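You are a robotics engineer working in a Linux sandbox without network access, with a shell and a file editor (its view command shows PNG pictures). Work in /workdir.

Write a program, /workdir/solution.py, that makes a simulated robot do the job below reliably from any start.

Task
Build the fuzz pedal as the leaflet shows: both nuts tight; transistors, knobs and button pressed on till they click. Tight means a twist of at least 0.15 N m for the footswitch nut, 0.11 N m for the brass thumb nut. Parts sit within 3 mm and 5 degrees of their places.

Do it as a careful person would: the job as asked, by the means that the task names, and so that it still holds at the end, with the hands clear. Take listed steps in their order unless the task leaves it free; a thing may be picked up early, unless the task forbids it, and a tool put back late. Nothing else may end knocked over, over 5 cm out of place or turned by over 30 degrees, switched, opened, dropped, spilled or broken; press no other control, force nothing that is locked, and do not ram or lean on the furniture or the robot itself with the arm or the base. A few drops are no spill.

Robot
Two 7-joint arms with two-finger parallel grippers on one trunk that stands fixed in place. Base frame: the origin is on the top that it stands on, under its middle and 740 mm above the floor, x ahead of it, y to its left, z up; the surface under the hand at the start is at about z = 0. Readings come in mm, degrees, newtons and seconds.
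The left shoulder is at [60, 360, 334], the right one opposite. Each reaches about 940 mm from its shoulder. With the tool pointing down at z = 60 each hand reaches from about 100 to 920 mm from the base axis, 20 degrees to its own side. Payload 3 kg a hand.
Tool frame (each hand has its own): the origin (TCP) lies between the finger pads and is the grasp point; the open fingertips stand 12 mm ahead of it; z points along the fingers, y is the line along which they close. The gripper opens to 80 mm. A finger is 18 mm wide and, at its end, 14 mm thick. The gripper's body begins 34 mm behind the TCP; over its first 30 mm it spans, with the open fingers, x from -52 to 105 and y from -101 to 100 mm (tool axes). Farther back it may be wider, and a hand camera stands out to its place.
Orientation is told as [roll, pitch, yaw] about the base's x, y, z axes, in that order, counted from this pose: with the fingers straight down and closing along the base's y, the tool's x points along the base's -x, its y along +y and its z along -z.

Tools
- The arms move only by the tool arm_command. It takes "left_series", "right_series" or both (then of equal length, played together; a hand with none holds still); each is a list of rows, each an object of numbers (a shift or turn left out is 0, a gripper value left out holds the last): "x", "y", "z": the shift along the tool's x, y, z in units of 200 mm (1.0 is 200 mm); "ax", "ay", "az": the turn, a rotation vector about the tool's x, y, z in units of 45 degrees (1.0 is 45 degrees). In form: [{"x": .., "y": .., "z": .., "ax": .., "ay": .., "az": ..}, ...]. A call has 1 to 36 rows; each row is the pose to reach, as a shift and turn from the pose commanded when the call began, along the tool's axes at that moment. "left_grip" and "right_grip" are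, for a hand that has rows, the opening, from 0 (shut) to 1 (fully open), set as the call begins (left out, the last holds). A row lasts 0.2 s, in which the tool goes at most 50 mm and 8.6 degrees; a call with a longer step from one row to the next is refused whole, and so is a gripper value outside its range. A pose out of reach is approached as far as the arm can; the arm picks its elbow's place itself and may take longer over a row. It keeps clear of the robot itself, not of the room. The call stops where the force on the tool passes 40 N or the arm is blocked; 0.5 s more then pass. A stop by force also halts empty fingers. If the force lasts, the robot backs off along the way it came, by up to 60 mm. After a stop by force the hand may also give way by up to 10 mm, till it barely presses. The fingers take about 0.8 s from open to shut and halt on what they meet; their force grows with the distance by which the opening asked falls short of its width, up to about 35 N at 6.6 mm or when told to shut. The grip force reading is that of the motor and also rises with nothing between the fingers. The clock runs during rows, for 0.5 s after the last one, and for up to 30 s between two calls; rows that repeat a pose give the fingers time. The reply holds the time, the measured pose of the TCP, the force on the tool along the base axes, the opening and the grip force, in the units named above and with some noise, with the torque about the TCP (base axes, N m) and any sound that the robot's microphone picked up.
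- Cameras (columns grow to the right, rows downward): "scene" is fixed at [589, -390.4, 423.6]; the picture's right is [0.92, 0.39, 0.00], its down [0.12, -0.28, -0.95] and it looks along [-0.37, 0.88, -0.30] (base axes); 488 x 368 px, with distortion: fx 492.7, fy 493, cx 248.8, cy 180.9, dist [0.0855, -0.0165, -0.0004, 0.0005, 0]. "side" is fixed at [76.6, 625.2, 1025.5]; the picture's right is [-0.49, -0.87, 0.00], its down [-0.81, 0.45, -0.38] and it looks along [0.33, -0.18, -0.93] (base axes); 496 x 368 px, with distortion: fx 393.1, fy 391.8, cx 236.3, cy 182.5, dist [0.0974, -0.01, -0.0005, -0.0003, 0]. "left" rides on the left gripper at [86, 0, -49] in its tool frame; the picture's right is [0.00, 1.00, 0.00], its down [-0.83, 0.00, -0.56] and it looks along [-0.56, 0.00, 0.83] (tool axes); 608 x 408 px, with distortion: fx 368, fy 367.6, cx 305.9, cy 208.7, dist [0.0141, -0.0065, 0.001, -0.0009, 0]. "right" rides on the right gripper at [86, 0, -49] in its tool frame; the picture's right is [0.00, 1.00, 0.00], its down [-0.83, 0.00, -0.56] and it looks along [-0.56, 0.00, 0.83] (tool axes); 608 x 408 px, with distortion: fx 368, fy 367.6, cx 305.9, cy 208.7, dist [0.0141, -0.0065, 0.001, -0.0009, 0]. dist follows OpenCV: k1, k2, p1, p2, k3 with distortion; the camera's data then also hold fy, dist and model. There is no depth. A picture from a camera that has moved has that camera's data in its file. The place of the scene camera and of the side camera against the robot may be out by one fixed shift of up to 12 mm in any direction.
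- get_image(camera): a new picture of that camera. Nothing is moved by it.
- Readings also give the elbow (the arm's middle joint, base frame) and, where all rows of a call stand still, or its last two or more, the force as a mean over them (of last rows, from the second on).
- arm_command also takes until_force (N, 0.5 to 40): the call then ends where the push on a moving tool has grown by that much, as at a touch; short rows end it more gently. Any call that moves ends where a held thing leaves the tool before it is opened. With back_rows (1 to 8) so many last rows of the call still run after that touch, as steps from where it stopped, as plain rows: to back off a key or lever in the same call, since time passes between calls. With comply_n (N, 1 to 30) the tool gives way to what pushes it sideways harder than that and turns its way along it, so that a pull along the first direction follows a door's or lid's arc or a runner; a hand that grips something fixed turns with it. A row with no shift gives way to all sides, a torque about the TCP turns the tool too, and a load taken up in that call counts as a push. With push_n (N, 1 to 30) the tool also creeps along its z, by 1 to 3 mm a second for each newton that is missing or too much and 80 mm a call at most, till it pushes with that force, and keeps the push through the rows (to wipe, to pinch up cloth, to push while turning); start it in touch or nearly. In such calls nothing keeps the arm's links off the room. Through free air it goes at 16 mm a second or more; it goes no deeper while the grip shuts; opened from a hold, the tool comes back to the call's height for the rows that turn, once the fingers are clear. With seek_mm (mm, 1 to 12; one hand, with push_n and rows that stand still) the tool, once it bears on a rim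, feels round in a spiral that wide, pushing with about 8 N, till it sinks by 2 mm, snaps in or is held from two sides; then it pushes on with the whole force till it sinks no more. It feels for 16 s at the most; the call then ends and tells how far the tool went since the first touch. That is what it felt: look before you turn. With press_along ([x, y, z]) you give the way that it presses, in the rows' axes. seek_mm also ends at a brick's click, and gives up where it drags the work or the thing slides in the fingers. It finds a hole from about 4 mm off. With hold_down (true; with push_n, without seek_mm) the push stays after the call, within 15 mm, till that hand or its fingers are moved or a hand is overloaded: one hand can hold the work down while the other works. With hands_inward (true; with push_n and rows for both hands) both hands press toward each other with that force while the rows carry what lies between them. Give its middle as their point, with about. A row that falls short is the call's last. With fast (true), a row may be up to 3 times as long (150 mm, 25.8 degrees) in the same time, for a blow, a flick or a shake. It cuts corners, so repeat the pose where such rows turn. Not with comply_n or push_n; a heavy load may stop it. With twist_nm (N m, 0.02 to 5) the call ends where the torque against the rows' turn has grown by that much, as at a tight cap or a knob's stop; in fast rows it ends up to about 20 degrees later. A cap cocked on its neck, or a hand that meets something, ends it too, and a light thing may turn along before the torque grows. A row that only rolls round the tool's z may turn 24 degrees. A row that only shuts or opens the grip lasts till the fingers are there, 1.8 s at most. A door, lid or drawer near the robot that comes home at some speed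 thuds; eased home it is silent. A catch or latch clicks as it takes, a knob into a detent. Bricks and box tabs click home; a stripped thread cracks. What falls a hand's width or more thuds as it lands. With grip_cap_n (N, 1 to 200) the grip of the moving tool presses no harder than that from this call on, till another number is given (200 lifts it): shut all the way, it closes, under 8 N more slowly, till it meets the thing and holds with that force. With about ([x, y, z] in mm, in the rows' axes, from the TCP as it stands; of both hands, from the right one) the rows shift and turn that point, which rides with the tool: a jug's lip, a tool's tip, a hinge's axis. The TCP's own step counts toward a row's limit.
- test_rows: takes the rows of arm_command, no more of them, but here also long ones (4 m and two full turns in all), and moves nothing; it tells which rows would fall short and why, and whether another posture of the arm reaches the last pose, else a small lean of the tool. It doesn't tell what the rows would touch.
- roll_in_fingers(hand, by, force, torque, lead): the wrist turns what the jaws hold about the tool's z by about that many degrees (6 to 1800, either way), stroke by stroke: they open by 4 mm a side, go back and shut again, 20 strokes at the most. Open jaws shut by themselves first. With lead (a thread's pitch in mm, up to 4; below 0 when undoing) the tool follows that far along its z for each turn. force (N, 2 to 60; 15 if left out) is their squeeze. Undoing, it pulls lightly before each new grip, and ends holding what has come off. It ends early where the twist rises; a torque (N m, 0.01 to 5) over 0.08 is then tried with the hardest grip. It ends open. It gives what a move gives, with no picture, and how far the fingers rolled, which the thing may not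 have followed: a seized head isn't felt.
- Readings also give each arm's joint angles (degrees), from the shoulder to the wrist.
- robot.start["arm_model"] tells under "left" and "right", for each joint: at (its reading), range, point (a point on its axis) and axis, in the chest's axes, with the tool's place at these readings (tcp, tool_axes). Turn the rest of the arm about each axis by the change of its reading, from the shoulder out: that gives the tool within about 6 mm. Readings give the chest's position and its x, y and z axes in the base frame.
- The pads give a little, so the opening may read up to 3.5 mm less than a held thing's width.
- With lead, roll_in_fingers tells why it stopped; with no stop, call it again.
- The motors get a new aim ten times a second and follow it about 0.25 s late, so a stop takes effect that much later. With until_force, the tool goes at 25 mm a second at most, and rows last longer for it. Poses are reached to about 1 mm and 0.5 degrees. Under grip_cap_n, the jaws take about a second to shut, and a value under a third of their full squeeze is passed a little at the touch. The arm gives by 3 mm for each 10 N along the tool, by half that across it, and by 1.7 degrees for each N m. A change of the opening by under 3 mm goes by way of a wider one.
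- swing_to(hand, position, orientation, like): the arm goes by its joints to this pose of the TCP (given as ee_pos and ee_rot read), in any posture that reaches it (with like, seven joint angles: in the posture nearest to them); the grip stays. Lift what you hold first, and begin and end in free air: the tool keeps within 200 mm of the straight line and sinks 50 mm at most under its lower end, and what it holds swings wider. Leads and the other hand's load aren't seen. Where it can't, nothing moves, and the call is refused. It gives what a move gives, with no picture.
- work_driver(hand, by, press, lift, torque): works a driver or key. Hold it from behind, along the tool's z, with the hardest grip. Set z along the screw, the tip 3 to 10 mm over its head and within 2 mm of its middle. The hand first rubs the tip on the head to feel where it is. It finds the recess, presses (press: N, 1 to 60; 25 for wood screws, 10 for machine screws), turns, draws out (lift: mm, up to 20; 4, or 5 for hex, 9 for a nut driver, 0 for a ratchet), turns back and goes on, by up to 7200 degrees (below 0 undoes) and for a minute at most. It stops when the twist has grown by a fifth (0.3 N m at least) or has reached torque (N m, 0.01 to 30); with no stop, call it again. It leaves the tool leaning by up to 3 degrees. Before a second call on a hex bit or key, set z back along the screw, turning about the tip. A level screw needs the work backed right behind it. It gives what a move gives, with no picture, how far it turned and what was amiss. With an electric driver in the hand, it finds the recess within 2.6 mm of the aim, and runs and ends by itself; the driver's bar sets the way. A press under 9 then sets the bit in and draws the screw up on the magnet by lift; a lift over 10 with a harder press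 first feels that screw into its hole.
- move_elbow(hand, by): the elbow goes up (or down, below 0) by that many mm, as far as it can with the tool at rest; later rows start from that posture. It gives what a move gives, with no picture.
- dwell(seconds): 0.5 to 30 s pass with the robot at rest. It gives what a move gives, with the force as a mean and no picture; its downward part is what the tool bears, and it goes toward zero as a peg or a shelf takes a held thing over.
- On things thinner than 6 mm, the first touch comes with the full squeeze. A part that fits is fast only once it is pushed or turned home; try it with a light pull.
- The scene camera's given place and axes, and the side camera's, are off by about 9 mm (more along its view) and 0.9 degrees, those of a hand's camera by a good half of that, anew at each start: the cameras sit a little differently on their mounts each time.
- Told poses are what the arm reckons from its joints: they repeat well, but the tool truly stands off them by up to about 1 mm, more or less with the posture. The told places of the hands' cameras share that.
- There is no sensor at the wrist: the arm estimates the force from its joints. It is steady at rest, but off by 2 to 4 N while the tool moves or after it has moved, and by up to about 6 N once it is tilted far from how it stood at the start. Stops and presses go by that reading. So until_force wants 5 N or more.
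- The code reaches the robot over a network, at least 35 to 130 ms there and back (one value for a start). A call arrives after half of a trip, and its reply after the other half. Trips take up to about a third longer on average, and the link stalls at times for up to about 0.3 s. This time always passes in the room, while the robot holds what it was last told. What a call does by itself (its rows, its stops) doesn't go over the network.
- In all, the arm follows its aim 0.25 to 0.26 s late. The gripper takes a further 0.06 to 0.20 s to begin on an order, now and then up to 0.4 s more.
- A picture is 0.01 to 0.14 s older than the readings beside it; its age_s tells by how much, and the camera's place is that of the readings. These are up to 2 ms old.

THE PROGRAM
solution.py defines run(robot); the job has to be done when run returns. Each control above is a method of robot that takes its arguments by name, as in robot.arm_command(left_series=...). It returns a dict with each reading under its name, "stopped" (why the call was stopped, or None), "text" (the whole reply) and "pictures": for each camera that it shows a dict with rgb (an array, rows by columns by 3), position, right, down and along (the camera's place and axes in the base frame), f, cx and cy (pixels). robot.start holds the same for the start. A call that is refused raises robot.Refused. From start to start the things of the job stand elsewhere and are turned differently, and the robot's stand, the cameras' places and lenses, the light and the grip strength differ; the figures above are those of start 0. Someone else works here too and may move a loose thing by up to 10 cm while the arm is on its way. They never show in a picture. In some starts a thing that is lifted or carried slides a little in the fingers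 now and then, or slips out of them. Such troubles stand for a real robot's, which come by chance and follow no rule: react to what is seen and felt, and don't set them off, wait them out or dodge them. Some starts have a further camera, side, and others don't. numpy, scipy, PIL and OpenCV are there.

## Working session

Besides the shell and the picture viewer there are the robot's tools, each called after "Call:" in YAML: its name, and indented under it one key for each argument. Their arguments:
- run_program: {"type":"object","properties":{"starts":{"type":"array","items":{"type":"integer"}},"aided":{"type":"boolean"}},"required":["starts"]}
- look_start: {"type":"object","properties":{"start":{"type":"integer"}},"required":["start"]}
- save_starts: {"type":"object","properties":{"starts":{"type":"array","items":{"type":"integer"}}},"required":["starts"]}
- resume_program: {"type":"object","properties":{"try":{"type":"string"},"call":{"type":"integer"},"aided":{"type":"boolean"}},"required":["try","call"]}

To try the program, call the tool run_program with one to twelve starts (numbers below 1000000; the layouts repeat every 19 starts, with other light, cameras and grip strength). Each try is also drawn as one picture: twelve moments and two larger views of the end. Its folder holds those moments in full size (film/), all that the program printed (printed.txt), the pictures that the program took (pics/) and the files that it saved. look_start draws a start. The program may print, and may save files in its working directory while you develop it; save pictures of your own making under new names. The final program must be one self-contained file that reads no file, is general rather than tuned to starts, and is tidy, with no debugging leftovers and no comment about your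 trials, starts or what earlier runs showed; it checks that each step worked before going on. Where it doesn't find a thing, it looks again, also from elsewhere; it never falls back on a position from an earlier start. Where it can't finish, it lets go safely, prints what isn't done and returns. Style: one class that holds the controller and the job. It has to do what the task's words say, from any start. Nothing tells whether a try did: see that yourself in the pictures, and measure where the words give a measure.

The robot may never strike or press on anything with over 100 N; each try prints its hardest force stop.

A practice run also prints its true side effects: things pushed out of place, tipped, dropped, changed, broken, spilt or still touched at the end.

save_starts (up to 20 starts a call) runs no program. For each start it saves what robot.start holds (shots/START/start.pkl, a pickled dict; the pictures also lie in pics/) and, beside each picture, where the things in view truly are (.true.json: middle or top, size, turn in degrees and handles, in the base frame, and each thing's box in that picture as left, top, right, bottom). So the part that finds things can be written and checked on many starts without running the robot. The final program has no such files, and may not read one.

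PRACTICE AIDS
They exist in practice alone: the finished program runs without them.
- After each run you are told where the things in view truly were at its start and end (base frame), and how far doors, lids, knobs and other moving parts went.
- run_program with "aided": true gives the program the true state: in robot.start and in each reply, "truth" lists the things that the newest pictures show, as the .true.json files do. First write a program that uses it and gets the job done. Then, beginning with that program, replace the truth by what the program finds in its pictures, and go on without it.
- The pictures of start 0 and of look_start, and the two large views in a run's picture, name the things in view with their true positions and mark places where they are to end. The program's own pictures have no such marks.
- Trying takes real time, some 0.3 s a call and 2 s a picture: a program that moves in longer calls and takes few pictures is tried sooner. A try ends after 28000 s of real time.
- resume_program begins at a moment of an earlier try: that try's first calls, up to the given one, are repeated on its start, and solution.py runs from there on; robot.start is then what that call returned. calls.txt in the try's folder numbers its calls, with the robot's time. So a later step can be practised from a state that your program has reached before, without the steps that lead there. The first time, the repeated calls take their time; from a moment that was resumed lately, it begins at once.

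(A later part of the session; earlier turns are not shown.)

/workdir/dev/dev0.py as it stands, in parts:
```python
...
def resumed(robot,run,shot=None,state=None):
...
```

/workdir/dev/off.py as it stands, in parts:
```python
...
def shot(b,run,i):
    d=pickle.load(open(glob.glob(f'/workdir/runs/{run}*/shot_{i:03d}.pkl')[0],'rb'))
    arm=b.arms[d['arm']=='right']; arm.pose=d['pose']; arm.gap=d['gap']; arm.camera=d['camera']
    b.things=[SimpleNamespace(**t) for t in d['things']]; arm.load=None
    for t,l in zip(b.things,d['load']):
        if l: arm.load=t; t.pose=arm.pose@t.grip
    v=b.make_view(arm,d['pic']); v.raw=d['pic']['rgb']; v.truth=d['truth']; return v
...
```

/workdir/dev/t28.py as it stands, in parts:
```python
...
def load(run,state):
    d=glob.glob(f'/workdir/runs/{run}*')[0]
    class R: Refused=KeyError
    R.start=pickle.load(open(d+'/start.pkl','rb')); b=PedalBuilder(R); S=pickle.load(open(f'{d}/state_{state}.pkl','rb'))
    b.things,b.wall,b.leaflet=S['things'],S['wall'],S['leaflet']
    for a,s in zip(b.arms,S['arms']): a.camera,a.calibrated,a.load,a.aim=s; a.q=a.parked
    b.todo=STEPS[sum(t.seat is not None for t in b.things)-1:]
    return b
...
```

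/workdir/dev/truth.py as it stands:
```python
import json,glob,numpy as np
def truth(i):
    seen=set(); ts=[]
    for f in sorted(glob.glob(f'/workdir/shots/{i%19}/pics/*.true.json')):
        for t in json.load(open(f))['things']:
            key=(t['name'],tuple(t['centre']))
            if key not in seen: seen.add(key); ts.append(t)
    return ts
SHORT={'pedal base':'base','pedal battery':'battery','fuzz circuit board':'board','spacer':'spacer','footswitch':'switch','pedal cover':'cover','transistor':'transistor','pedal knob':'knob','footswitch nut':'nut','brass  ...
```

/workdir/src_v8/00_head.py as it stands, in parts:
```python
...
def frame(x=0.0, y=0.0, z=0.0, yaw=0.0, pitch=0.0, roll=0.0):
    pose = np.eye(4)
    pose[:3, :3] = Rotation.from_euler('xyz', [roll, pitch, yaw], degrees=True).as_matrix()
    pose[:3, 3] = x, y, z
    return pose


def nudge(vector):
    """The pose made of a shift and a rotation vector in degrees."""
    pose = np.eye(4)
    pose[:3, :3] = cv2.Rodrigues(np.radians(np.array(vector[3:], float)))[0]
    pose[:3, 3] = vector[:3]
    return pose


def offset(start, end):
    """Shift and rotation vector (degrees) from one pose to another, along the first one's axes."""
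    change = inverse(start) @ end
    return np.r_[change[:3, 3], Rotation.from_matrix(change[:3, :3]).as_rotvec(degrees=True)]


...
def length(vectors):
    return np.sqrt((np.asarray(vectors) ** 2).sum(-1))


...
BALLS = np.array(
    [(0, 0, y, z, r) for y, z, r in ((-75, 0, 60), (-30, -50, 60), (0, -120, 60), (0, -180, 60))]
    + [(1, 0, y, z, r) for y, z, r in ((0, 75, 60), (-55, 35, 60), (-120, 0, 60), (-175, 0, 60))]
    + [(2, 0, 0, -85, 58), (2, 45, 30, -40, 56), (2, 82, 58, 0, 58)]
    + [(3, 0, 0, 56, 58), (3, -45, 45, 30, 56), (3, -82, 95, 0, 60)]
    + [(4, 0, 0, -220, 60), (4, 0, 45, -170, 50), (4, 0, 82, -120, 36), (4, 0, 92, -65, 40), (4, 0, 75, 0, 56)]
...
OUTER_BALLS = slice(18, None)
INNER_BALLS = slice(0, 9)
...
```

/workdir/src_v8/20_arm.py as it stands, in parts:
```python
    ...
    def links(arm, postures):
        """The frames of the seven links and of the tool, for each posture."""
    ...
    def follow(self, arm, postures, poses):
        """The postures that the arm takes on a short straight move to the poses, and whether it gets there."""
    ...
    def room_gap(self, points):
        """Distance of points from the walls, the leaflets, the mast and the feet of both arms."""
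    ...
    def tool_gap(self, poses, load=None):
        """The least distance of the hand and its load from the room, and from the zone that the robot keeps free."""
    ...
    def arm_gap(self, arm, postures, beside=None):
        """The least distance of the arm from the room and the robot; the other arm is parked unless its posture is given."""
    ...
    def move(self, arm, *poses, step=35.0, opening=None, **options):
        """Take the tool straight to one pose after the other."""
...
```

```bash
cd /workdir; cat src/40_find.py
```

```text
    # ---------------------------------------------------------------- finding

    def colours(self, view, points):
        """The picture's colours at the points, and which of the points are in it."""
        pixels = self.project(view, points.reshape(-1, 3))
        ahead = carry(inverse(view.tool @ view.arm.camera), points.reshape(-1, 3))[:, 2] > 20
        inside = self.framed(view, pixels, 1) & ahead
        columns, rows = np.round(pixels * inside[:, None]).astype(int).T
        return view.rgb[rows, columns].reshape(points.shape), inside.reshape(points.shape[:-1])

    def step_between(self, views, one, other, measure, full):
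        """For each row of points, how much of it shows a step in a measure of colour from one side to the other."""
        total = 0
        for view in views:
            (first, seen), (second, seen_too) = self.colours(view, one), self.colours(view, other)
            total += (np.clip((measure(second) - measure(first)) / full, -1, 1) * seen * seen_too).mean(-1)
        return total

    def find_room(self, views):
        """Find the blue wall beside the table and the leaflet that stands on it."""
        def blueness(rgb):
            return (rgb[..., 2] - rgb[..., 0]) / (rgb.sum(-1) + 30)

        def brightness(rgb):
            return np.log(rgb.sum(-1) + 20)

        ends = np.arange(480.0, 1100, 1.5)
        edge = np.stack(np.broadcast_arrays(np.arange(150.0, 620, 10), ends[:, None], 0), -1)
        steps = sum(self.step_between(views, edge - (0, gap, 0), edge + (0, gap, 0), blueness, 0.08) for gap in (2.5, 8, 30))
        self.wall = ends[steps.argmax()] + WALL_GAP

        def outline(inset):
            slope = np.array([np.sin(LEAFLET_LEAN), 0, np.cos(LEAFLET_LEAN)])
            return np.array([slope * inset + (0, across, 0) for across in np.linspace(-200, 200, 30)]
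                            + [slope * up + (0, side * (210 - inset), 0) for side in BOTH for up in np.linspace(10, 280, 15)])

        best = (530, self.wall - 420, 0)
        for spans, pitch, inset in (((120, 200, 6), (8, 8, 3), 7), ((12, 16, 3), (2, 2, 1), 3)):
            axes = [np.arange(middle - span, middle + span + 0.1, step) for middle, span, step in zip(best, spans, pitch)]
            tries = np.stack(np.meshgrid(*axes), -1).reshape(-1, 3)
            poses = np.array([frame(yaw=yaw) for yaw in axes[2]])[np.searchsorted(axes[2], tries[:, 2])]
            poses[:, :2, 3] = tries[:, :2]
            steps = self.step_between(views, carry(poses, outline(-inset)), carry(poses, outline(inset)), brightness, 0.3)
            best = tries[steps.argmax()]
        self.leaflet = frame(best[0] - 3, best[1], 0, best[2])
        self.trace('room', self.wall, best, steps.max())

    def look_round(self):
        """Raise the hands over all that stands on the table, then look for the wall and the leaflet."""
        left = self.arms[0]
        for arm in self.arms:
            self.move(arm, frame(z=max(0, 400 - arm.pose[2, 3])) @ arm.aim)
            if arm.pose[0, 3] > 560:
                self.move(arm, frame(560 - arm.pose[0, 3]) @ arm.aim)
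        self.wall = max(self.wall, left.pose[1, 3] + 115)
        views = []
        for yaw in (0, 90):
            poses = [frame(x, y, z, yaw + turn) @ DOWN for x in (330, 380) for y in (250, 300) for z in (400, 440)
                     for turn in (-10, 0, 10)]
            if self.go(left, poses) is not None:
                views.append(self.look(left))
        self.find_room(views)
        return views

    @staticmethod
    def camera_pose(picture):
        pose = frame(*picture['position'])
        pose[:3, :3] = Rotation.from_matrix(np.c_[picture['right'], picture['down'], picture['along']]).as_matrix()
        return pose

    def open_to(self, eye, spots):
        """Which spots on the table are not behind an arm's column, the mast or the leaflet."""
        rays = spots[:, None] + np.array([0.02, 0.06, 0.12, 0.2, 0.3, 0.45, 0.6, 0.8])[:, None] * (eye - spots)[:, None]
        gaps = [length(rays[..., :2] - arm.shoulder[:2]) - 70 for arm in self.arms]
        return np.min(gaps + [self.room_gap(rays)], (0, 2)) > 0

    def table_spots(self, middle=None, radius=np.inf):
        """Spots of the table where parts may lie; one lost near a given point may also lie among the guitar's."""
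        width = WORK_WIDTH if middle is None else WORK_WIDTH + 110
        spots = np.array([(x, y, 8.0) for x in np.arange(20, self.leaflet[0, 3] + 80, 25)
                          for y in np.arange(self.wall - 30, self.wall - width, -25)])
        near = True if middle is None else length(spots[:, :2] - middle[:2]) < radius
        return spots[(self.room_gap(spots) > 8) & near]

    def survey(self, spots, turn=0):
        """Take pictures till nearly all of the spots have been seen from two sides."""
        cells = np.unique(np.round(spots[:, :2] / 120), axis=0) * 120
        choices = []
        for arm in self.arms:
            poses = [self.aimed(arm, np.r_[cell, 0], (0, -45, 310), yaw + turn, lean)
                     for cell in cells for yaw in range(0, 360, 45) for lean in (8, 26)]
            view = self.blank(arm)
            for cost, number, posture in self.options(arm, poses, margin=25):
                view.tool = poses[number]
                eye = (view.tool @ arm.camera)[:3, 3]
                pixels = self.project(view, spots)
                seen = self.framed(view, pixels * (1, 1.2), 22) & (length(spots - eye) < 1.5 * eye[2])
                seen[seen] = self.open_to(eye, spots[seen])
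                sides = (eye - spots) / length(eye - spots)[:, None]
                choices.append(SimpleNamespace(arm=arm, posture=posture, cost=cost, seen=seen, sides=sides))
        taken, views = [], []
        while choices and len(views) < 16:
            def gain(choice):
                known = sum(old.seen * np.clip(length(old.sides - choice.sides) / 0.5, 0.2, 0.55) for old in taken) + 0 * choice.seen
                worth = (choice.seen * np.where(known == 0, 2, known < 0.6)).sum()
                return worth / (4 + 0.5 * choice.cost + length(choice.posture - choice.arm.q) + 2 * self.idle(choice.arm)) * (worth > 7)
            gains = [gain(choice) for choice in choices]
            if max(gains) == 0:
                break
            choice = choices.pop(int(np.argmax(gains)))
            if self.travel(choice.arm, choice.posture):
                taken.append(choice)
                views.append(self.look(choice.arm))
        self.trace('survey', len(views), [t.arm.name[0] for t in taken], np.bincount(sum(t.seen for t in taken)))
        return views

    @staticmethod
    def tints(view):
        """For each colour, how surely (0 to 255) each pixel has it, judged against the grey of the table."""
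        if view.tints is None:
            rgb = view.rgb + 4
            small = cv2.resize(view.rgb, None, fx=0.25, fy=0.25, interpolation=cv2.INTER_AREA).astype(np.uint8)
            around = cv2.resize(cv2.medianBlur(small, 21), rgb.shape[1::-1]).astype(np.float32) + 4
            cast = np.median(rgb[::8, ::8] / rgb[::8, ::8].mean(2, keepdims=True), (0, 1))
            red, green, blue = np.moveaxis(np.log(rgb / cast), -1, 0)
            ratio = np.log(rgb / around)
            level = ratio.mean(2)

            def ramp(values, low, high):
                return np.clip((values - low) / (high - low), 0, 1)

            tints = {'red': ramp(red - green, 0.25, 0.5) * ramp(green - blue, 0.45, 0.25),
                     'yellow': ramp(green - blue, 0.3, 0.6) * ramp(red - green, -0.05, 0.08),
                     'green': ramp(green - red, 0.035, 0.11) * ramp(green - blue, 0, 0.1),
                     'blue': ramp(blue - red, 0.3, 0.6) * ramp(blue - green, 0.1, 0.25),
                     'dark': ramp(level, -0.15, -0.5), 'light': ramp(level, 0.05, 0.25),
                     'odd': ramp(np.abs(level) + 2 * np.ptp(ratio, axis=2), 0.1, 0.35)}
            tints['light'] *= 1 - tints['yellow']
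            tints.update({'not ' + name: 1 - values for name, values in tints.items()})
            tints['plain'] = 1 - np.max([tints[name] for name in ('red', 'yellow', 'green', 'blue')], 0)
            view.tints = {name: (255 * values).astype(np.uint8) for name, values in tints.items()}
        return view.tints

    def tinted(self, view, colour, points):
        pixels = self.project(view, points)
        inside = self.framed(view, pixels, 1)
        columns, rows = np.moveaxis(np.round(pixels).astype(int) * inside[..., None], -1, 0)
        return np.where(inside, self.tints(view)[colour][rows, columns] / 255, 0.5)

    def painted(self, view, way, poses, least=0.0):
        """How well the picture has the colours of a thing that rests in some way at each of the poses."""
        scores, grounds = np.ones(len(poses)), poses @ inverse(way.rest)
        for colour, patch in way.paint:
            points, live = self.edges([patch], max(patch[3] / 4, 4))[:, :3], scores > least
            scores[live] *= 0.1 + 0.9 * self.tinted(view, colour, carry(grounds[live], points)).mean(-1)
        return scores

    def ways_to_rest(self, thing, spots):
        """How a thing may rest near the spots: on which points, in which attitude, and what colours it then shows."""
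        kind, level = thing.kind, np.eye(4)
        table, paint = spots * (1, 1, 0), PAINT[kind]
        if thing.seat is not None and any(other.seat is not None for other in self.things[1:]):
            ways = [(table + (0, 0, thing.seat[2, 3]), level, paint)]
        else:
            ways = [(table, level, paint + PAINT_ALONE[kind])]
        if thing.near is not None and kind not in LARGE:
            tops = [carry(other.pose, np.array([(x, y, top) for x in np.arange(12 - a, a, 20) for y in np.arange(12 - b, b, 20)]))
                    for other in self.known() if other.kind in LARGE and length(other.pose[:3, 3] - spots).min() < 60
                    for _, _, _, a, b, _, top in SHAPES[other.kind][:1]]
            ways += [(points, level, paint) for points in tops]
            if kind in BLIND_HOLES:
                ways.append((table, resting(kind, -1), paint + PAINT_ALONE[kind][:1]))
            if kind != 'battery':
                rest, colour = resting(kind, 0), paint[0][0]
                long, wide, middle = -2 * rest[0, 3], 2 * rest[2, 3], rest[2, 3]
                paint = [(colour, rim(0, 0, 3, middle)), (colour, box(0, 0, long - 4, wide - 5, middle, middle))]
                ways += [(table, rest, paint + [('not ' + colour, box(0, 0, long + 14, wide + 14, middle, middle))])]
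                ways += [(points, rest, paint) for points in tops]
        return [SimpleNamespace(kind=kind, points=points, rest=rest, paint=paint) for points, rest, paint in ways]

    def proposals(self, view, way):
        """The poses at which the picture looks most like a thing that rests in some way, with their scores."""
        colour, (_, x, y, radius, _, z, _) = way.paint[0]
        turns = range(0, 360 // len(SYMMETRY[way.kind]), 6) if way.kind in SYMMETRY else (0,)
        turns = turns if attitude(way.rest) else range(0, 180, 15)
        steps = np.arange(-12, 12.1, 4 if way.kind in SYMMETRY else 2)
        spots = way.points + (0, 0, 8)
        shown = self.in_sight(view, spots) & self.open_to((view.tool @ view.arm.camera)[:3, 3], spots)
        points = (way.points[shown, None] + [(u, v, 0) for u in steps for v in steps]).reshape(-1, 3)
        for u, v in ((radius, 0), (0, radius)):
            points = points[self.tinted(view, colour, points[:, None] + [(u, v, z), (-u, -v, z)]).max(1, initial=0) > 0.55]
        points = points[::len(points) * len(turns) // 30000 + 1]
        poses = np.tile([frame(yaw=turn) @ frame(-x, -y) @ way.rest for turn in turns], (len(points), 1, 1))
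        poses[:, :3, 3] += np.repeat(points, len(turns), 0)
        scores, found = self.painted(view, way, poses, 0.2), []
        while len(found) < (3 if way.kind in SYMMETRY else 6) and scores.max(initial=0) > 0.2:
            found.append((scores.max(), poses[scores.argmax()]))
            scores[length(poses[:, :3, 3] - found[-1][1][:3, 3]) < 16] = 0
        return found

    @staticmethod
    def search_turns(thing):
        return SEARCH_TURNS.get(thing.kind, (0,)) if attitude(thing.pose) else range(-15, 16, 5)

    def judge(self, way, pose, views):
        """Fit a thing near the pose in each view that shows it; gives it with a score, from 0 to 1, for its likeness."""
        thing, results, label = SimpleNamespace(kind=way.kind, pose=pose, score=0.0), [], 0.0
        middle = carry(pose, np.array([[0, 0, 8.0]]))
        for view in views:
            along, eye = (view.tool @ view.arm.camera)[:3, 2:].T
            if not (self.framed(view, self.project(view, middle), 14)[0] and self.in_sight(view, middle + (0, 0, 4))[0]
                    and self.open_to(eye, middle)[0]):
                continue
            thing.pose = pose
            rough = not view.arm.calibrated
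            self.search(view, thing, 6 + 12 * rough, self.search_turns(thing), CAMERA_ERRORS if rough and thing.kind in LARGE else (0,))
            share, count = self.fit([thing], [view], self.sliding(thing, 3, 8 * rough, 3), reaches=(3 + 3 * rough, 2, 1.5))
            paint = self.painted(view, way, thing.pose[None])[0]
            grounded = frame(*along * (pose[2, 3] - thing.pose[2, 3]) / along[2]) @ thing.pose
            results.append((share * np.sqrt(paint), (count + 1) / length(eye - middle[0]) ** 2, grounded))
            if thing.kind == 'battery':
                reds = self.colours(view, carry(thing.pose, np.array([LABEL, LABEL * (-1, -1, 1)])))[0][..., 0].sum(1)
                label += share * (reds[0] - reds[1]) / (reds.sum() + 1)
        if results:
            scores, weights, poses = map(np.array, zip(*results))
            best = poses[np.argmax(scores ** 3 * weights)]
            thing.pose = best @ frame(yaw=180 * (label < 0))
            thing.score = np.average(scores, weights=weights * scores + 1e-12) * len(scores) / (len(scores) + 0.3)
            if all(view.arm.calibrated for view in views):
                thing.score /= 1 + (np.average(length(poses[:, :2, 3] - best[:2, 3]), weights=weights * scores + 1e-12) / 7) ** 2
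        return thing

    def overlaps(self, thing):
        """Whether a known thing at the same level takes up the place of this one."""
        def ground(one):
            return one.pose @ inverse(resting(one.kind, attitude(one.pose)))

        for other in self.known(thing):
            for one, two in ((thing, other), (other, thing)):
                form, _, _, a, b, _, _ = SHAPES[one.kind][0]
                x, y, z = np.abs((inverse(ground(one)) @ ground(two))[:3, 3])
                if z < 1 + 4 * (one.kind not in LARGE and two.kind not in LARGE) and (
                        solid(x - a, y - b) < 4 if form == 'box' else np.hypot(x, y) < a + 4):
                    return True
        return False

    def sightings(self, thing, views, spots):
        """The things like this one that the views may show near the spots or, if it was lost, in a seat."""
        found = []
        for way in self.ways_to_rest(thing, spots):
            tried, most = [], 10 if len(way.points) > 30 and attitude(way.rest) else 4
            for _, pose in sorted((each for view in views for each in self.proposals(view, way)), key=lambda each: -each[0]):
                ground = pose @ inverse(way.rest)
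                if len(tried) < most and not self.overlaps(SimpleNamespace(kind=way.kind, pose=pose)) and all(
                        length(offset(ground, old) * (1, 1, 1, 0, 0, 0.5 * abs(pose[2, 2]))) > 9 for old in tried):
                    tried.append(ground)
            turns = range(0, 360, 360 if attitude(way.rest) else 30)
            found += [self.judge(way, ground @ frame(yaw=turn) @ way.rest, views) for ground in tried for turn in turns]
        step = self.todo[0]
        if thing.near is not None and thing.kind == step.kind and self.host(step).pose is not None:
            way = SimpleNamespace(kind=thing.kind, rest=np.eye(4), paint=PAINT[thing.kind])
            found += [self.judge(way, self.host(step).pose @ step.seat @ frame(z=z), views)
                      for z in {'lay': (0,), 'press': (1, 4), 'screw': (1, 4, 7)}[step.way]]
        return found

    def agreement(self, thing, pose, views):
        """How well the edges of all that is built together with a thing fit the views, with the thing at the pose."""
        self.put(thing, pose)
        return sum(self.match(view, part, part.pose, np.zeros((1, 3)), 0)[0]
                   for view in views for part in self.known() if part.seat is not None)

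    def detect(self, things, views, spots):
        """Give a pose to those of the things that the views show near the spots."""
        for kinds in (LARGE, ('battery', 'footswitch'), PAINT.keys() - SYMMETRY.keys()):
            wanted = {thing.kind: thing for thing in things if thing.kind in kinds and thing.pose is None}
            candidates = [each for thing in wanted.values() for each in self.sightings(thing, views, spots)]
            for candidate in sorted(candidates, key=lambda candidate: -candidate.score):
                thing = next((thing for thing in things if thing.kind == candidate.kind and thing.pose is None), None)
                if thing and candidate.score > 0.4 and not self.overlaps(candidate):
                    poses = [candidate.pose @ frame(yaw=turn) for turn in (0, 180)[:1 + (thing.kind == 'cover' and thing.seat is not None)]]
                    self.put(thing, max(poses, key=lambda pose: self.agreement(thing, pose, views)) if poses[1:] else poses[0])
                    self.trace('found', candidate.kind, candidate.score, thing.pose[:3, 3], heading(thing.pose), attitude(thing.pose))
            self.candidates = getattr(self, 'candidates', []) + candidates

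    def known(self, but=None):
        """The things whose places are known and that are in no hand."""
        return [thing for thing in self.things if thing.pose is not None and thing is not but
                and not among(thing, [arm.load for arm in self.arms])]

    def put(self, thing, pose):
        """Note a thing's place, and that of all that is built together with it."""
        thing.pose = pose
        if thing.seat is not None:
            for other in self.things:
                if other.seat is not None:
                    other.pose = pose @ inverse(thing.seat) @ other.seat

    def lose(self, thing, near=None):
        """Forget where a thing is, with all that is built together with it."""
        near = thing.pose[:3, 3] if near is None else near
        for other in self.things:
            if other is thing or other.seat is not None and thing.seat is not None:
                other.pose, other.near, other.misfits = None, near, 0

    def missing(self):
        """The parts to look for: the lost loose ones, and the topmost large one of a lost pedal."""
        lost = [thing for thing in self.things if thing.pose is None and thing.kind in HOLDS]
        built = [thing for kind in LARGE for thing in lost if thing.kind == kind and thing.seat is not None]
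        return built[:1] + [thing for thing in lost if thing.seat is None]

    def find_all(self):
        """Look the whole table over, and calibrate the cameras on a large part."""
        views = self.look_round()
        spots = self.table_spots()
        close = self.survey(spots)
        self.detect([thing for thing in self.things if thing.kind in LARGE], close, spots)
        for arm in sorted(self.arms, key=lambda arm: arm is not close[-1].arm):
            if any(view.arm is arm for view in close):
                self.calibrate(arm, close)
        self.find_room(views + close)
        for thing in self.things:
            thing.pose = None
        self.detect(self.things, close, spots)

    def find_missing(self):
        """Look for lost parts: round where they were, all over the table, and at last as if no other part were known."""
        if self.things[0].pose is not None and any(thing.kind == self.todo[0].kind in TIGHT for thing in self.missing()):
            self.lose(self.things[0])
        for radius, turn, afresh in ((135, 0, False), (np.inf, 15, False), (np.inf, 30, True)):
            if self.missing():
                for thing in self.known() * afresh:
                    if thing.kind in HOLDS and thing.pose is not None:
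                        self.lose(thing)
                spots = np.unique(np.vstack([self.table_spots(thing.near, radius) for thing in self.missing()]), axis=0)
                views = self.survey(spots, turn)
                self.detect(self.missing() + [thing for thing in self.things if thing.kind not in HOLDS], views, spots)
        if self.missing():
            raise RuntimeError(f'the {self.missing()[0].kind} is nowhere to be seen')
```

```bash
cd /workdir; sed -n 1,40p dev/t28.py; cat dev/off.py | head -60; tail -25 runs/064_start174/trace.txt | cut -c1-200; ls runs/064_start174 | grep state
```

```text
exec(open('/workdir/dev/off.py').read())
def load(run,state):
    d=glob.glob(f'/workdir/runs/{run}*')[0]
    class R: Refused=KeyError
    R.start=pickle.load(open(d+'/start.pkl','rb')); b=PedalBuilder(R); S=pickle.load(open(f'{d}/state_{state}.pkl','rb'))
    b.things,b.wall,b.leaflet=S['things'],S['wall'],S['leaflet']
    for a,s in zip(b.arms,S['arms']): a.camera,a.calibrated,a.load,a.aim=s; a.q=a.parked
    b.todo=STEPS[sum(t.seat is not None for t in b.things)-1:]
    return b
if __name__=='__main__' and len(sys.argv)>2:
  b=load(*sys.argv[1:3])
  for t in b.things: print(t.kind,None if t.pose is None else (t.pose[:3,3].round(),round(heading(t.pose)),upright(t.pose)),t.seat is not None)
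  th=[t for t in b.things if t.kind=='transistor' and t.seat is None][0]
  for g in b.tumbling_grips('transistor'):
    tool=th.pose@g.pose; print('tool',tool[:3,3],tool[:3,2],'righted',g.righted.pose[:3,3],g.righted.pose[:3,2])
    print([(o.kind,b.hand_gap([tool],g.width+10,[o])[0].round(1)) for o in b.known(th) if b.hand_gap([tool],g.width+10,[o])[0]<5], b.tool_gap(tool[None]))
    for a in b.arms: print(a.name,[(round(c,1),np.degrees(p).round()) for c,_,p in b.options(a,[tool],HOVER)])
import pickle,glob,sys,time,json
exec(''.join(open(f).read() for f in sorted(glob.glob('/workdir/src/*.py'))))
exec(open('/workdir/dev/truth.py').read())
np.set_printoptions(suppress=True, precision=2, linewidth=200)
KIND={'pedal base':'base','pedal battery':'battery','fuzz circuit board':'board','spacer':'spacer','footswitch':'footswitch','pedal cover':'cover','transistor':'transistor','pedal knob':'knob','footswitch nut':'footswitch nut','brass thumb nut':'thumb nut','footswitch button':'button'}
def builder(start):
    class R: Refused=KeyError
    R.start=pickle.load(open(f'/workdir/shots/{start%19}/start.pkl','rb'))
    return PedalBuilder(R)
def overlay(b,view,things,zoom=2,crop=None):
    im=cv2.resize(np.clip(view.raw if hasattr(view,'raw') else view.rgb,0,255).astype(np.uint8)[...,::-1].copy(),None,fx=zoom,fy=zoom,interpolation=cv2.INTER_CUBIC)
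    allp=[]
    for t in things:
        P,uv,n=b.outline(view,t)
        if len(P)<2: continue
        d,w=b.nearest_edges(view,uv,n,1.5); allp.append(uv)
        for p,a,c in zip((uv+.5)*zoom-.5,d,w): cv2.circle(im,(int(round(p[0])),int(round(p[1]))),1 if zoom>1.5 else 0,(255,0,255) if c>.3 and abs(a)<.9 else (255,255,0),-1)
    if crop:
        c=(np.vstack(allp).min(0)+np.vstack(allp).max(0))/2*zoom if allp else (300*zoom,200*zoom)
        im=cv2.getRectSubPix(im,crop,(float(int(c[0]))+.5,float(int(c[1]))+.5))
    return im
def sheet(T,cols,out='/workdir/pics/s.png'):
    T=list(T)
    while len(T)%cols: T.append(T[0]*0)
    cv2.imwrite(out,np.vstack([np.hstack(T[r:r+cols]) for r in range(0,len(T),cols)]))
def shot(b,run,i):
    d=pickle.load(open(glob.glob(f'/workdir/runs/{run}*/shot_{i:03d}.pkl')[0],'rb'))
    arm=b.arms[d['arm']=='right']; arm.pose=d['pose']; arm.gap=d['gap']; arm.camera=d['camera']
    b.things=[SimpleNamespace(**t) for t in d['things']]; arm.load=None
    for t,l in zip(b.things,d['load']):
        if l: arm.load=t; t.pose=arm.pose@t.grip
    v=b.make_view(arm,d['pic']); v.raw=d['pic']['rgb']; v.truth=d['truth']; return v
def world(start):
    b=builder(start); T=truth(start); s=start%19; b.things=[]
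    for d in sorted(glob.glob('/workdir/runs/02[78]_start*/survey.pkl')):
        if int(d.split('start')[1].split('/')[0])%19==s:
            T=T+[t for t in pickle.load(open(d,'rb'))['truth'] if not any(u['name']==t['name'] and length(np.subtract(u['centre'],t['centre']))<8 for u in T)]
    b.wall={2:648,17:648,0:848,18:848}.get(s,548)
    for t in T:
        if t['name']=='pedal leaflet': b.leaflet=frame(*t['centre'][:2],0,t['yaw']+90)@frame(-96.5)
        if t['name'] in KIND: b.things.append(SimpleNamespace(kind=KIND[t['name']],pose=frame(t['centre'][0],t['centre'][1],0,t['yaw']+90),seat=None,near=None,misfits=0))
    b.things.sort(key=lambda t:t.kind!='base'); b.things[0].seat=np.eye(4)
    b.things+=[SimpleNamespace(kind=k,pose=frame(x,b.wall-684),seat=None) for k,x in zip(STRANGERS,(235,300,365,436))]
    if s==0: b.leaflet=frame(513,568,0,1)
    if s==2: b.leaflet=frame(525,270.5,0,0)
    for a in b.arms: a.calibrated=True
    return b
SEATS=[('battery',30,0,6),('board',27.5,0,26),('transistor',10,13.5,27.65),('transistor',10,-13.5,27.65),('spacer',-14,0,27.65),('spacer',70,0,27.65),('footswitch',-62,0,18),('cover',0,0,6),('thumb nut',70,0,49),('footswitch nut',-62,0,49),('knob',38,14.5,50),('knob',38,-14.5,50),('button',-62,0,60)]
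def survey_data(start):
    d=glob.glob(f'/workdir/runs/*_start{start}/survey.pkl')[-1][:-11]; S=pickle.load(open(d+'/survey.pkl','rb'))
    class R: Refused=KeyError
    R.start=pickle.load(open(d+'/start.pkl','rb')); b=PedalBuilder(R); b.wall,b.leaflet=S['wall'],S['leaflet']; views=[]
    b.cams0=[a.camera for a in b.arms]
    for f in sorted(glob.glob(d+'/shot_*.pkl'))[:S['n']]:
        s=pickle.load(open(f,'rb')); arm=b.arms[s['arm']=='right']; arm.pose=s['pose']; arm.gap=s['gap']
        v=b.make_view(arm,s['pic']); v.raw=s['pic']['rgb']; views.append(v)
    for a,c,k in zip(b.arms,S['cams'],S['cal']): a.camera,a.calibrated=c,k
    K={**KIND,'control knob':'guitar knob','switch tip':'guitar switch tip'}
    b.true=[SimpleNamespace(kind=K[t['name']],pose=frame(*t['centre'][:2],0,t['yaw']+90)) for t in S['truth'] if t['name'] in K]
    b.all_true=S['truth']
[375s #247 p82] locate cover 0.92 212 [ 0.5   0.12  0.18  0.   -0.   -0.11] [130. 130.]
[377s #249 p83] locate cover 0.84 147 [-0.06  0.11 -0.12  0.   -0.    0.05] [207.]
[381s #251 p83] gripped [ 0.19  0.32  0.17  0.1  -0.   -0.01] 55.80 [ 0.1  0.3 -0.5]
[381s #252 p83]     true in hand [ 1.   0.  -1.3] tilt 0 yaw 0
[381s #252 p84] in hand 0.66 72 [ 0.01  0.32 -0.04 -0.   -0.    0.22]
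[381s #252 p84] foreseen [ 34.39  34.9   34.9  -13.36] [ -36.   18.   29. -160.  -67.  170.   78.]
[381s #252 p84] SETBACK the arm has no room for a move
[381s #252 p84] foreseen [ 34.39  34.9   12.   -15.48] [ -36.   18.   29. -160.  -67.  170.   78.]
[381s #252 p84] SETBACK the arm has no room for a move
[381s #252 p84] foreseen [ 34.39  34.9   12.   -15.48] [ -36.   18.   29. -160.  -67.  170.   78.]
[381s #252 p84] SETBACK the arm has no room for a move
[381s #252 p84] foreseen [ 34.39  34.9   12.   -15.48] [ -36.   18.   29. -160.  -67.  170.   78.]
[381s #252 p84] SETBACK the arm has no room for a move
[381s #252 p84] foreseen [ 34.39  34.9   12.   -15.48] [ -36.   18.   29. -160.  -67.  170.   78.]
[381s #252 p84] SETBACK the arm has no room for a move
[381s #252 p84] foreseen [ 34.39  34.9   12.   -15.48] [ -36.   18.   29. -160.  -67.  170.   78.]
[381s #252 p84] SETBACK the arm has no room for a move
[381s #252 p84] foreseen [ 34.39  34.9   12.   -15.48] [ -36.   18.   29. -160.  -67.  170.   78.]
[381s #252 p84] SETBACK the arm has no room for a move
[381s #252 p84] foreseen [ 34.39  34.9   12.   -15.48] [ -36.   18.   29. -160.  -67.  170.   78.]
[381s #252 p84] SETBACK the arm has no room for a move
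[381s #252 p84] foreseen [ 34.39  34.9   12.   -15.48] [ -36.   18.   29. -160.  -67.  170.   78.]
[381s #252 p84] SETBACK the arm has no room for a move
[381s #252 p84] foreseen [ 34.39  34.9   12.   -15.48] [ -36.   18.   29. -160.  -67.  170.   78.]
[381s #252 p84] SETBACK the arm has no room for a move
state_130.pkl
state_148.pkl
state_164.pkl
state_180.pkl
state_198.pkl
state_216.pkl
state_234.pkl
```

```bash
cd /workdir; cat > dev/t46.py <<'E'
exec(open('/workdir/dev/t28.py').read().split("if __name__")[0])
b=load('064_start174',234)
v=shot(b,'064_start174',84); arm=b.arms[0]; arm.q=np.radians([-36,18,29,-160,-67,170,78]); arm.aim=arm.pose
print(arm.pose[:3,3], np.degrees(arm.low).round(),np.degrees(arm.high).round())
q=b.follow(arm,arm.q,arm.pose)[0][0]
for z in range(0,100,8):
    q,ok=b.follow(arm,q,frame(z=z)@arm.pose); q=q[0]
    balls=b.balls(arm,q[None]); limb=(BALLS[:,0]>0)&(BALLS[:,0]<7)
    g=(np.minimum(b.room_gap(balls[:,limb]),balls[:,limb,2]-25)-BALLS[limb,4])
    own=balls[0,OUTER_BALLS]; th=balls[0,INNER_BALLS]; d=length(own[:,None]-th)-BALLS[OUTER_BALLS,4][:,None]-BALLS[INNER_BALLS,4]-8
    print(z,ok,np.degrees(q).round(1),b.arm_gap(arm,q).round(1),g.min().round(1),d.min().round(1),np.unravel_index(d.argmin(),d.shape),5+6*(np.degrees(q[3]-.3*q[4])+179),b.tool_gap(b.links(arm,q)[:,7],arm.load))
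E
python dev/t46.py; grep -n "" runs/064_start174/calls.txt | sed -n 236,262p | cut -c1-200
```

```text
[378.6 411.4  31.3] [-164.  -99. -164. -174. -135.    1. -164.] [164.  99. 164.  -6. 135. 195. 164.]
0 [ True] [ -36.    18.1   29.2 -160.3  -66.8  170.4   78.1] [34.5] 74.2 71.8 (np.int64(0), np.int64(4)) 237.32850093906205 [34.54]
8 [ True] [ -38.6   16.1   32.5 -161.7  -61.6  170.2   73.8] [34.5] 76.2 61.5 (np.int64(0), np.int64(4)) 219.48615138730457 [34.54]
16 [ True] [ -41.6   13.9   36.5 -163.2  -55.9  170.    69.2] [34.5] 78.8 51.7 (np.int64(0), np.int64(4)) 200.69877910280167 [34.54]
24 [ True] [ -45.5   11.7   41.6 -164.6  -49.4  169.7   64.1] [34.5] 82.2 42.5 (np.int64(0), np.int64(4)) 180.5467509206877 [34.54]
32 [ True] [ -50.6    9.3   48.4 -166.   -41.7  169.5   58.3] [34.5] 83.9 34.9 (np.int64(0), np.int64(4)) 158.25635434608427 [34.54]
40 [ True] [ -57.9    6.6   58.1 -167.4  -31.9  169.2   51.1] [30.6] 69.4 30.6 (np.int64(0), np.int64(4)) 132.1248371125178 [34.54]
48 [ True] [ -72.8    3.2   77.1 -168.8  -16.7  169.    40.3] [34.5] 48.4 37.5 (np.int64(0), np.int64(4)) 96.26865333954078 [34.54]
56 [ True] [-100.2    5.1  103.  -168.7  -22.2  166.5   44. ] [34.5] 55.5 45.9 (np.int64(0), np.int64(4)) 106.41851884677038 [34.54]
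64 [ True] [-107.8    8.6  108.4 -168.4  -30.1  163.4   49.4] [34.5] 66.0 43.6 (np.int64(0), np.int64(4)) 122.99096875104004 [34.54]
72 [ True] [-112.4   11.8  111.8 -168.1  -34.4  160.4   52.3] [34.5] 71.9 43.0 (np.int64(0), np.int64(4)) 132.27781926154267 [34.54]
80 [ True] [-115.6   14.7  114.4 -168.   -37.2  157.5   54.1] [34.5] 75.5 43.3 (np.int64(0), np.int64(4)) 138.10923970695455 [34.54]
88 [ True] [-118.    17.4  116.5 -167.9  -38.9  154.7   55.3] [34.5] 77.9 44.0 (np.int64(0), np.int64(4)) 141.97757485567604 [34.54]
96 [ True] [-120.    20.   118.3 -167.7  -40.1  152.    56.1] [34.5] 79.4 45.1 (np.int64(0), np.int64(4)) 144.6411260473659 [34.54]
236:236 355.0 s swing_to
237:237 357.4 s swing_to
238:238 360.0 s swing_to
239:239 360.2 s get_image
240:240 362.8 s swing_to
241:241 362.9 s get_image
242:242 365.4 s swing_to
243:243 365.5 s get_image
244:244 368.2 s swing_to
245:245 368.2 s get_image
246:246 375.4 s swing_to
247:247 375.5 s get_image
248:248 377.2 s arm_command
249:249 377.2 s get_image
250:250 379.3 s arm_command
251:251 380.9 s arm_command
252:252 381.0 s get_image
253:253 383.4 s swing_to
254:254 385.7 s swing_to
```

```bash
cd /workdir; cat >> dev/t46.py <<'E'
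print()
for zs in ([0,24,48,72],[0,36,72]):
  q=b.follow(arm,np.radians([-36,18,29,-160,-67,170,78]),arm.pose)[0][0]
  for z in zs:
    q,ok=b.follow(arm,q,frame(z=z)@arm.pose); q=q[0]
    balls=b.balls(arm,q[None]); limb=(BALLS[:,0]>0)&(BALLS[:,0]<7)
    g=(np.minimum(b.room_gap(balls[:,limb]),balls[:,limb,2]-25)-BALLS[limb,4])
    own=balls[0,OUTER_BALLS]; th=balls[0,INNER_BALLS]; d=length(own[:,None]-th)-BALLS[OUTER_BALLS,4][:,None]-BALLS[INNER_BALLS,4]-8
    print(z,ok,np.degrees(q).round(1),b.arm_gap(arm,q).round(1),g.min().round(1),d.min().round(1),np.unravel_index(d.argmin(),d.shape),b.wall-60-balls[0,0,1],b.tool_gap(b.links(arm,q)[:,7],arm.load))
print(b.wall)
E
python dev/t46.py | tail -9; grep -h foreseen runs/06[0-4]*/trace.txt runs/05*/trace.txt | cut -c1-200 | awk '!s[$0]++' | head -30
```

```text
0 [ True] [ -36.    18.1   29.2 -160.3  -66.8  170.4   78.1] [34.5] 74.2 71.8 (np.int64(0), np.int64(4)) 195.4495683770234 [34.54]
24 [ True] [ -44.8   11.5   41.1 -164.6  -48.8  169.9   63.7] [34.5] 81.6 43.0 (np.int64(0), np.int64(4)) 188.007282584162 [34.54]
48 [ True] [ -69.7    2.3   75.3 -169.   -12.1  169.2   37.1] [34.5] 42.4 41.5 (np.int64(0), np.int64(4)) 160.8407180554654 [34.54]
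72 [ True] [ -49.5  -11.8   68.4 -168.1   34.5  160.4    5.2] [-13.1] -13.1 56.1 (np.int64(1), np.int64(4)) 183.54578198057862 [34.54]
0 [ True] [ -36.    18.1   29.2 -160.3  -66.8  170.4   78.1] [34.5] 74.2 71.8 (np.int64(0), np.int64(4)) 195.4495683770234 [34.54]
36 [ True] [ -52.2    7.6   51.5 -166.9  -35.6  169.6   53.8] [33.5] 74.8 33.5 (np.int64(0), np.int64(4)) 180.74341561518634 [34.54]
72 [ True] [ -49.   -11.6   67.7 -168.2   33.9  160.5    5.6] [-12.5] -12.5 56.3 (np.int64(1), np.int64(4)) 184.02263455674057 [34.54]
555.0
[1020s #664 p172] foreseen [ 48.38  45.05  44.07  40.69  37.22  33.62  29.88  25.96  21.85  17.53  13.01   8.31   3.47  -1.45  -6.37 -11.2 ] [ -26.    3.  -12. -171.    4.  174. -144.]
[360s #239 p78] foreseen [ 25.58  47.52  62.82  46.82  41.57 -13.94] [ -69.   10.   67. -156.  -25.  158. -139.]
[363s #241 p79] foreseen [ 25.52  47.7   62.65  47.15  41.19 -13.6 ] [ -69.   10.   67. -156.  -25.  158. -139.]
[365s #243 p80] foreseen [ 25.02  47.45  63.29  46.56  41.37 -13.52] [ -69.   10.   67. -156.  -25.  158. -139.]
[368s #245 p81] foreseen [ 25.09  47.51  63.27  46.29  40.52 -14.02] [ -69.   10.   67. -156.  -25.  158. -139.]
[381s #252 p84] foreseen [ 34.39  34.9   34.9  -13.36] [ -36.   18.   29. -160.  -67.  170.   78.]
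[381s #252 p84] foreseen [ 34.39  34.9   12.   -15.48] [ -36.   18.   29. -160.  -67.  170.   78.]
[792s #507 p128] foreseen [ 41.98  37.49  29.04   3.01 -10.62] [ -40.    5.   88. -167.  -23.  166.   12.]
[796s #510 p129] foreseen [ 26.69  24.02   0.87 -12.38] [ -53.    8.   97. -169.  -34.  166.   47.]
[801s #513 p130] foreseen [ 44.88  37.81  25.69   2.2  -11.45] [ -31.    5.   90. -167.  -20.  167.  -72.]
[808s #516 p131] foreseen [ 22.88  23.45   0.37 -12.62] [ -55.    9.  104. -170.  -36.  165.  100.]
[814s #518 p132] foreseen [ 32.12  19.64  -0.35 -13.24] [ -43.    7.  100. -169.  -30.  166.  -93.]
[817s #521 p133] foreseen [ 54.17  41.69  28.62   3.09 -10.7 ] [ -34.    3.   94. -168.  -13.  167.  -77.]
```

```bash
cd /workdir; cat dev/mk.sh; cat > dev/e35.py <<'E'

def run(robot):
    b=resumed(robot,'064_start174',shot=84); arm=b.arms[0]; b.foresee=lambda *a:None
    print(np.degrees(arm.q).round(1))
    p0=arm.aim
    for step in (24,8):
      for goal in (frame(z=72)@p0, frame(z=3)@p0):
        q=arm.q; a=arm.aim
        pred=[]
        for n in (3,6,9,24):
            q=arm.q
            for i in range(n): q=b.follow(arm,q,a@nudge(offset(a,goal)*(i+1)/n))[0][0]
            pred.append(np.degrees(q).round())
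        b.move(arm,goal,step=step+.1)
        print(step,'real',np.degrees(arm.q).round(),b.arm_gap(arm,arm.q),b.reply['stopped'],b.reply['t']); print(np.array(pred))
E
bash dev/mk.sh dev/e35.py
```

```text
#!/bin/bash
cd /workdir; cat src/*.py dev/dev0.py "$@" > solution.py; python3 -m py_compile solution.py && wc -l solution.py
2122 solution.py
```

Call:
resume_program:
  try: "064_start174"
  call: 252
  aided: true

```text
start 174: the program crashed; ended at 383 s after 1 calls; force stops 0; side effects: fz cover is still touched; picture: runs/065_start174/film.png
truly, at the start (base frame, mm): pedal base middle [286.0, 208.0, 29.0], turned 92.0 degrees; pedal battery middle [435.0, 274.0, 9.0], turned 29.0 degrees; fuzz circuit board middle [233.0, -33.0, 18.0], turned -178.0 degrees; spacer middle [384.0, 61.0, 9.0], turned -169.0 degrees; spacer middle [409.0, 177.0, 9.0], turned 39.0 degrees; footswitch middle [482.0, -78.0, 25.0], turned -169.0 degrees; pedal cover middle [378.0, 412.0, 22.0], turned -155.0 degrees; transistor middle [299.0, 20.0, 8.0], turned -33.0 degrees; pedal knob middle [248.0, 457.0, 8.0], turned 6.0 degrees; transistor middle [473.0, 194.0, 8.0], turned -154.0 degrees; pedal knob middle [97.0, 189.0, 8.0], turned 20.0 degrees; footswitch nut middle [409.0, 129.0, 5.0], turned -113.0 degrees; brass thumb nut middle [438.0, 219.0, 6.0], turned 35.0 degrees; footswitch button middle [195.0, 306.0, 6.0], turned -13.0 degrees; pedal leaflet middle [601.0, 221.0, 133.0], turned -88.0 degrees; switch tip middle [436.0, -135.0, 9.0], turned -90.0 degrees
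truly, at the end (base frame, mm): pedal base middle [287.0, 207.0, 29.0], turned 92.0 degrees; pedal battery middle [257.0, 206.0, 15.0], turned 92.0 degrees; fuzz circuit board middle [260.0, 207.0, 44.0], turned 91.0 degrees; spacer middle [301.0, 208.0, 37.0], turned 148.0 degrees; spacer middle [217.0, 205.0, 37.0], turned 85.0 degrees; footswitch middle [349.0, 208.0, 43.0], turned -178.0 degrees; pedal cover middle [377.0, 410.0, 91.0], turned -155.0 degrees; transistor middle [278.0, 194.0, 36.0], turned -18.0 degrees; pedal knob middle [248.0, 457.0, 8.0], turned 6.0 degrees; transistor middle [277.0, 221.0, 36.0], turned -92.0 degrees; pedal knob middle [97.0, 189.0, 8.0], turned 20.0 degrees; footswitch nut middle [409.0, 129.0, 5.0], turned -113.0 degrees; brass thumb nut middle [438.0, 219.0, 6.0], turned 35.0 degrees; footswitch button middle [321.0, -40.0, 6.0], turned 2.0 degrees; pedal leaflet middle [601.0, 221.0, 133.0], turned -88.0 degrees
[ -35.9   18.1   29.1 -160.4  -66.7  170.5   78. ]
Traceback (most recent call last):
  File "solution.py", line 2121, in run
    b.move(arm,goal,step=step+.1)
    ~~~~~~^^^^^^^^^^^^^^^^^^^^^^^
  File "solution.py", line 513, in move
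    return self.send(arm, rows[1:] or rows, opening, **options)
           ~~~~~~~~~^^^^^^^^^^^^^^^^^^^^^^^^^^^^^^^^^^^^^^^^^^^
  File "solution.py", line 497, in send
    raise RuntimeError('the hand was stopped on its way')
RuntimeError: the hand was stopped on its way
```

```bash
cd /workdir; cat runs/065_start174/trace.txt | cut -c1-900; tail -3 runs/065_start174/calls.txt
```

```text
[383s #1 p-1]   > arm_command {} stopped in row 3 (left hand): the arm was blocked (forearm on something outside); the commanded pose is now the measured one | the left forearm leant on something, up to 28 N / stops so far: 1
251 380.9 s arm_command
252 381.0 s get_image
253 383.1 s arm_command
```

View /workdir/runs/065_start174/film.png

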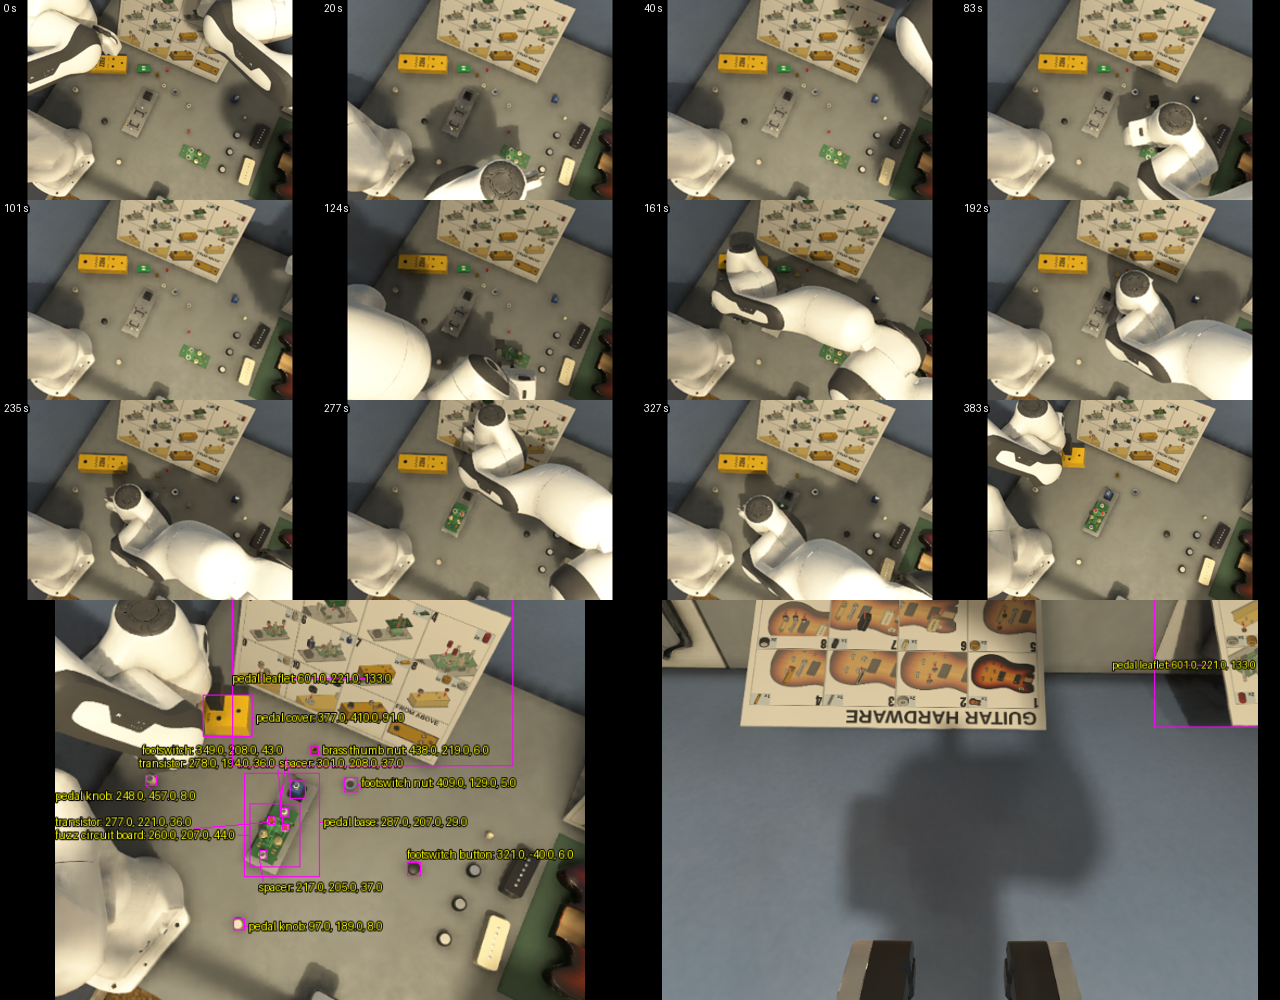

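```bash
cd /workdir; cat > dev/e35.py <<'E'

def run(robot):
    b=resumed(robot,'064_start174',shot=84); arm=b.arms[0]; b.foresee=lambda *a:None
    print(np.degrees(arm.q).round(1))
    p0=arm.aim
    for step in (6,):
      for z in (24,48,72,48,24,3):
        goal=frame(z=z)@p0
        q=arm.q; a=arm.aim
        pred=[]
        for n in (1,4,12):
            q=arm.q
            for i in range(n): q=b.follow(arm,q,a@nudge(offset(a,goal)*(i+1)/n))[0][0]
            pred.append(np.degrees(q).round())
        try: b.move(arm,goal,step=step+.1)
        except RuntimeError as e: print(e)
        print(z,'real',np.degrees(arm.q).round(),b.arm_gap(arm,arm.q),b.reply['stopped'],b.reply['t']); print(np.array(pred))
        if b.reply['stopped']: return
E
bash dev/mk.sh dev/e35.py
```

```text
2125 solution.py
```

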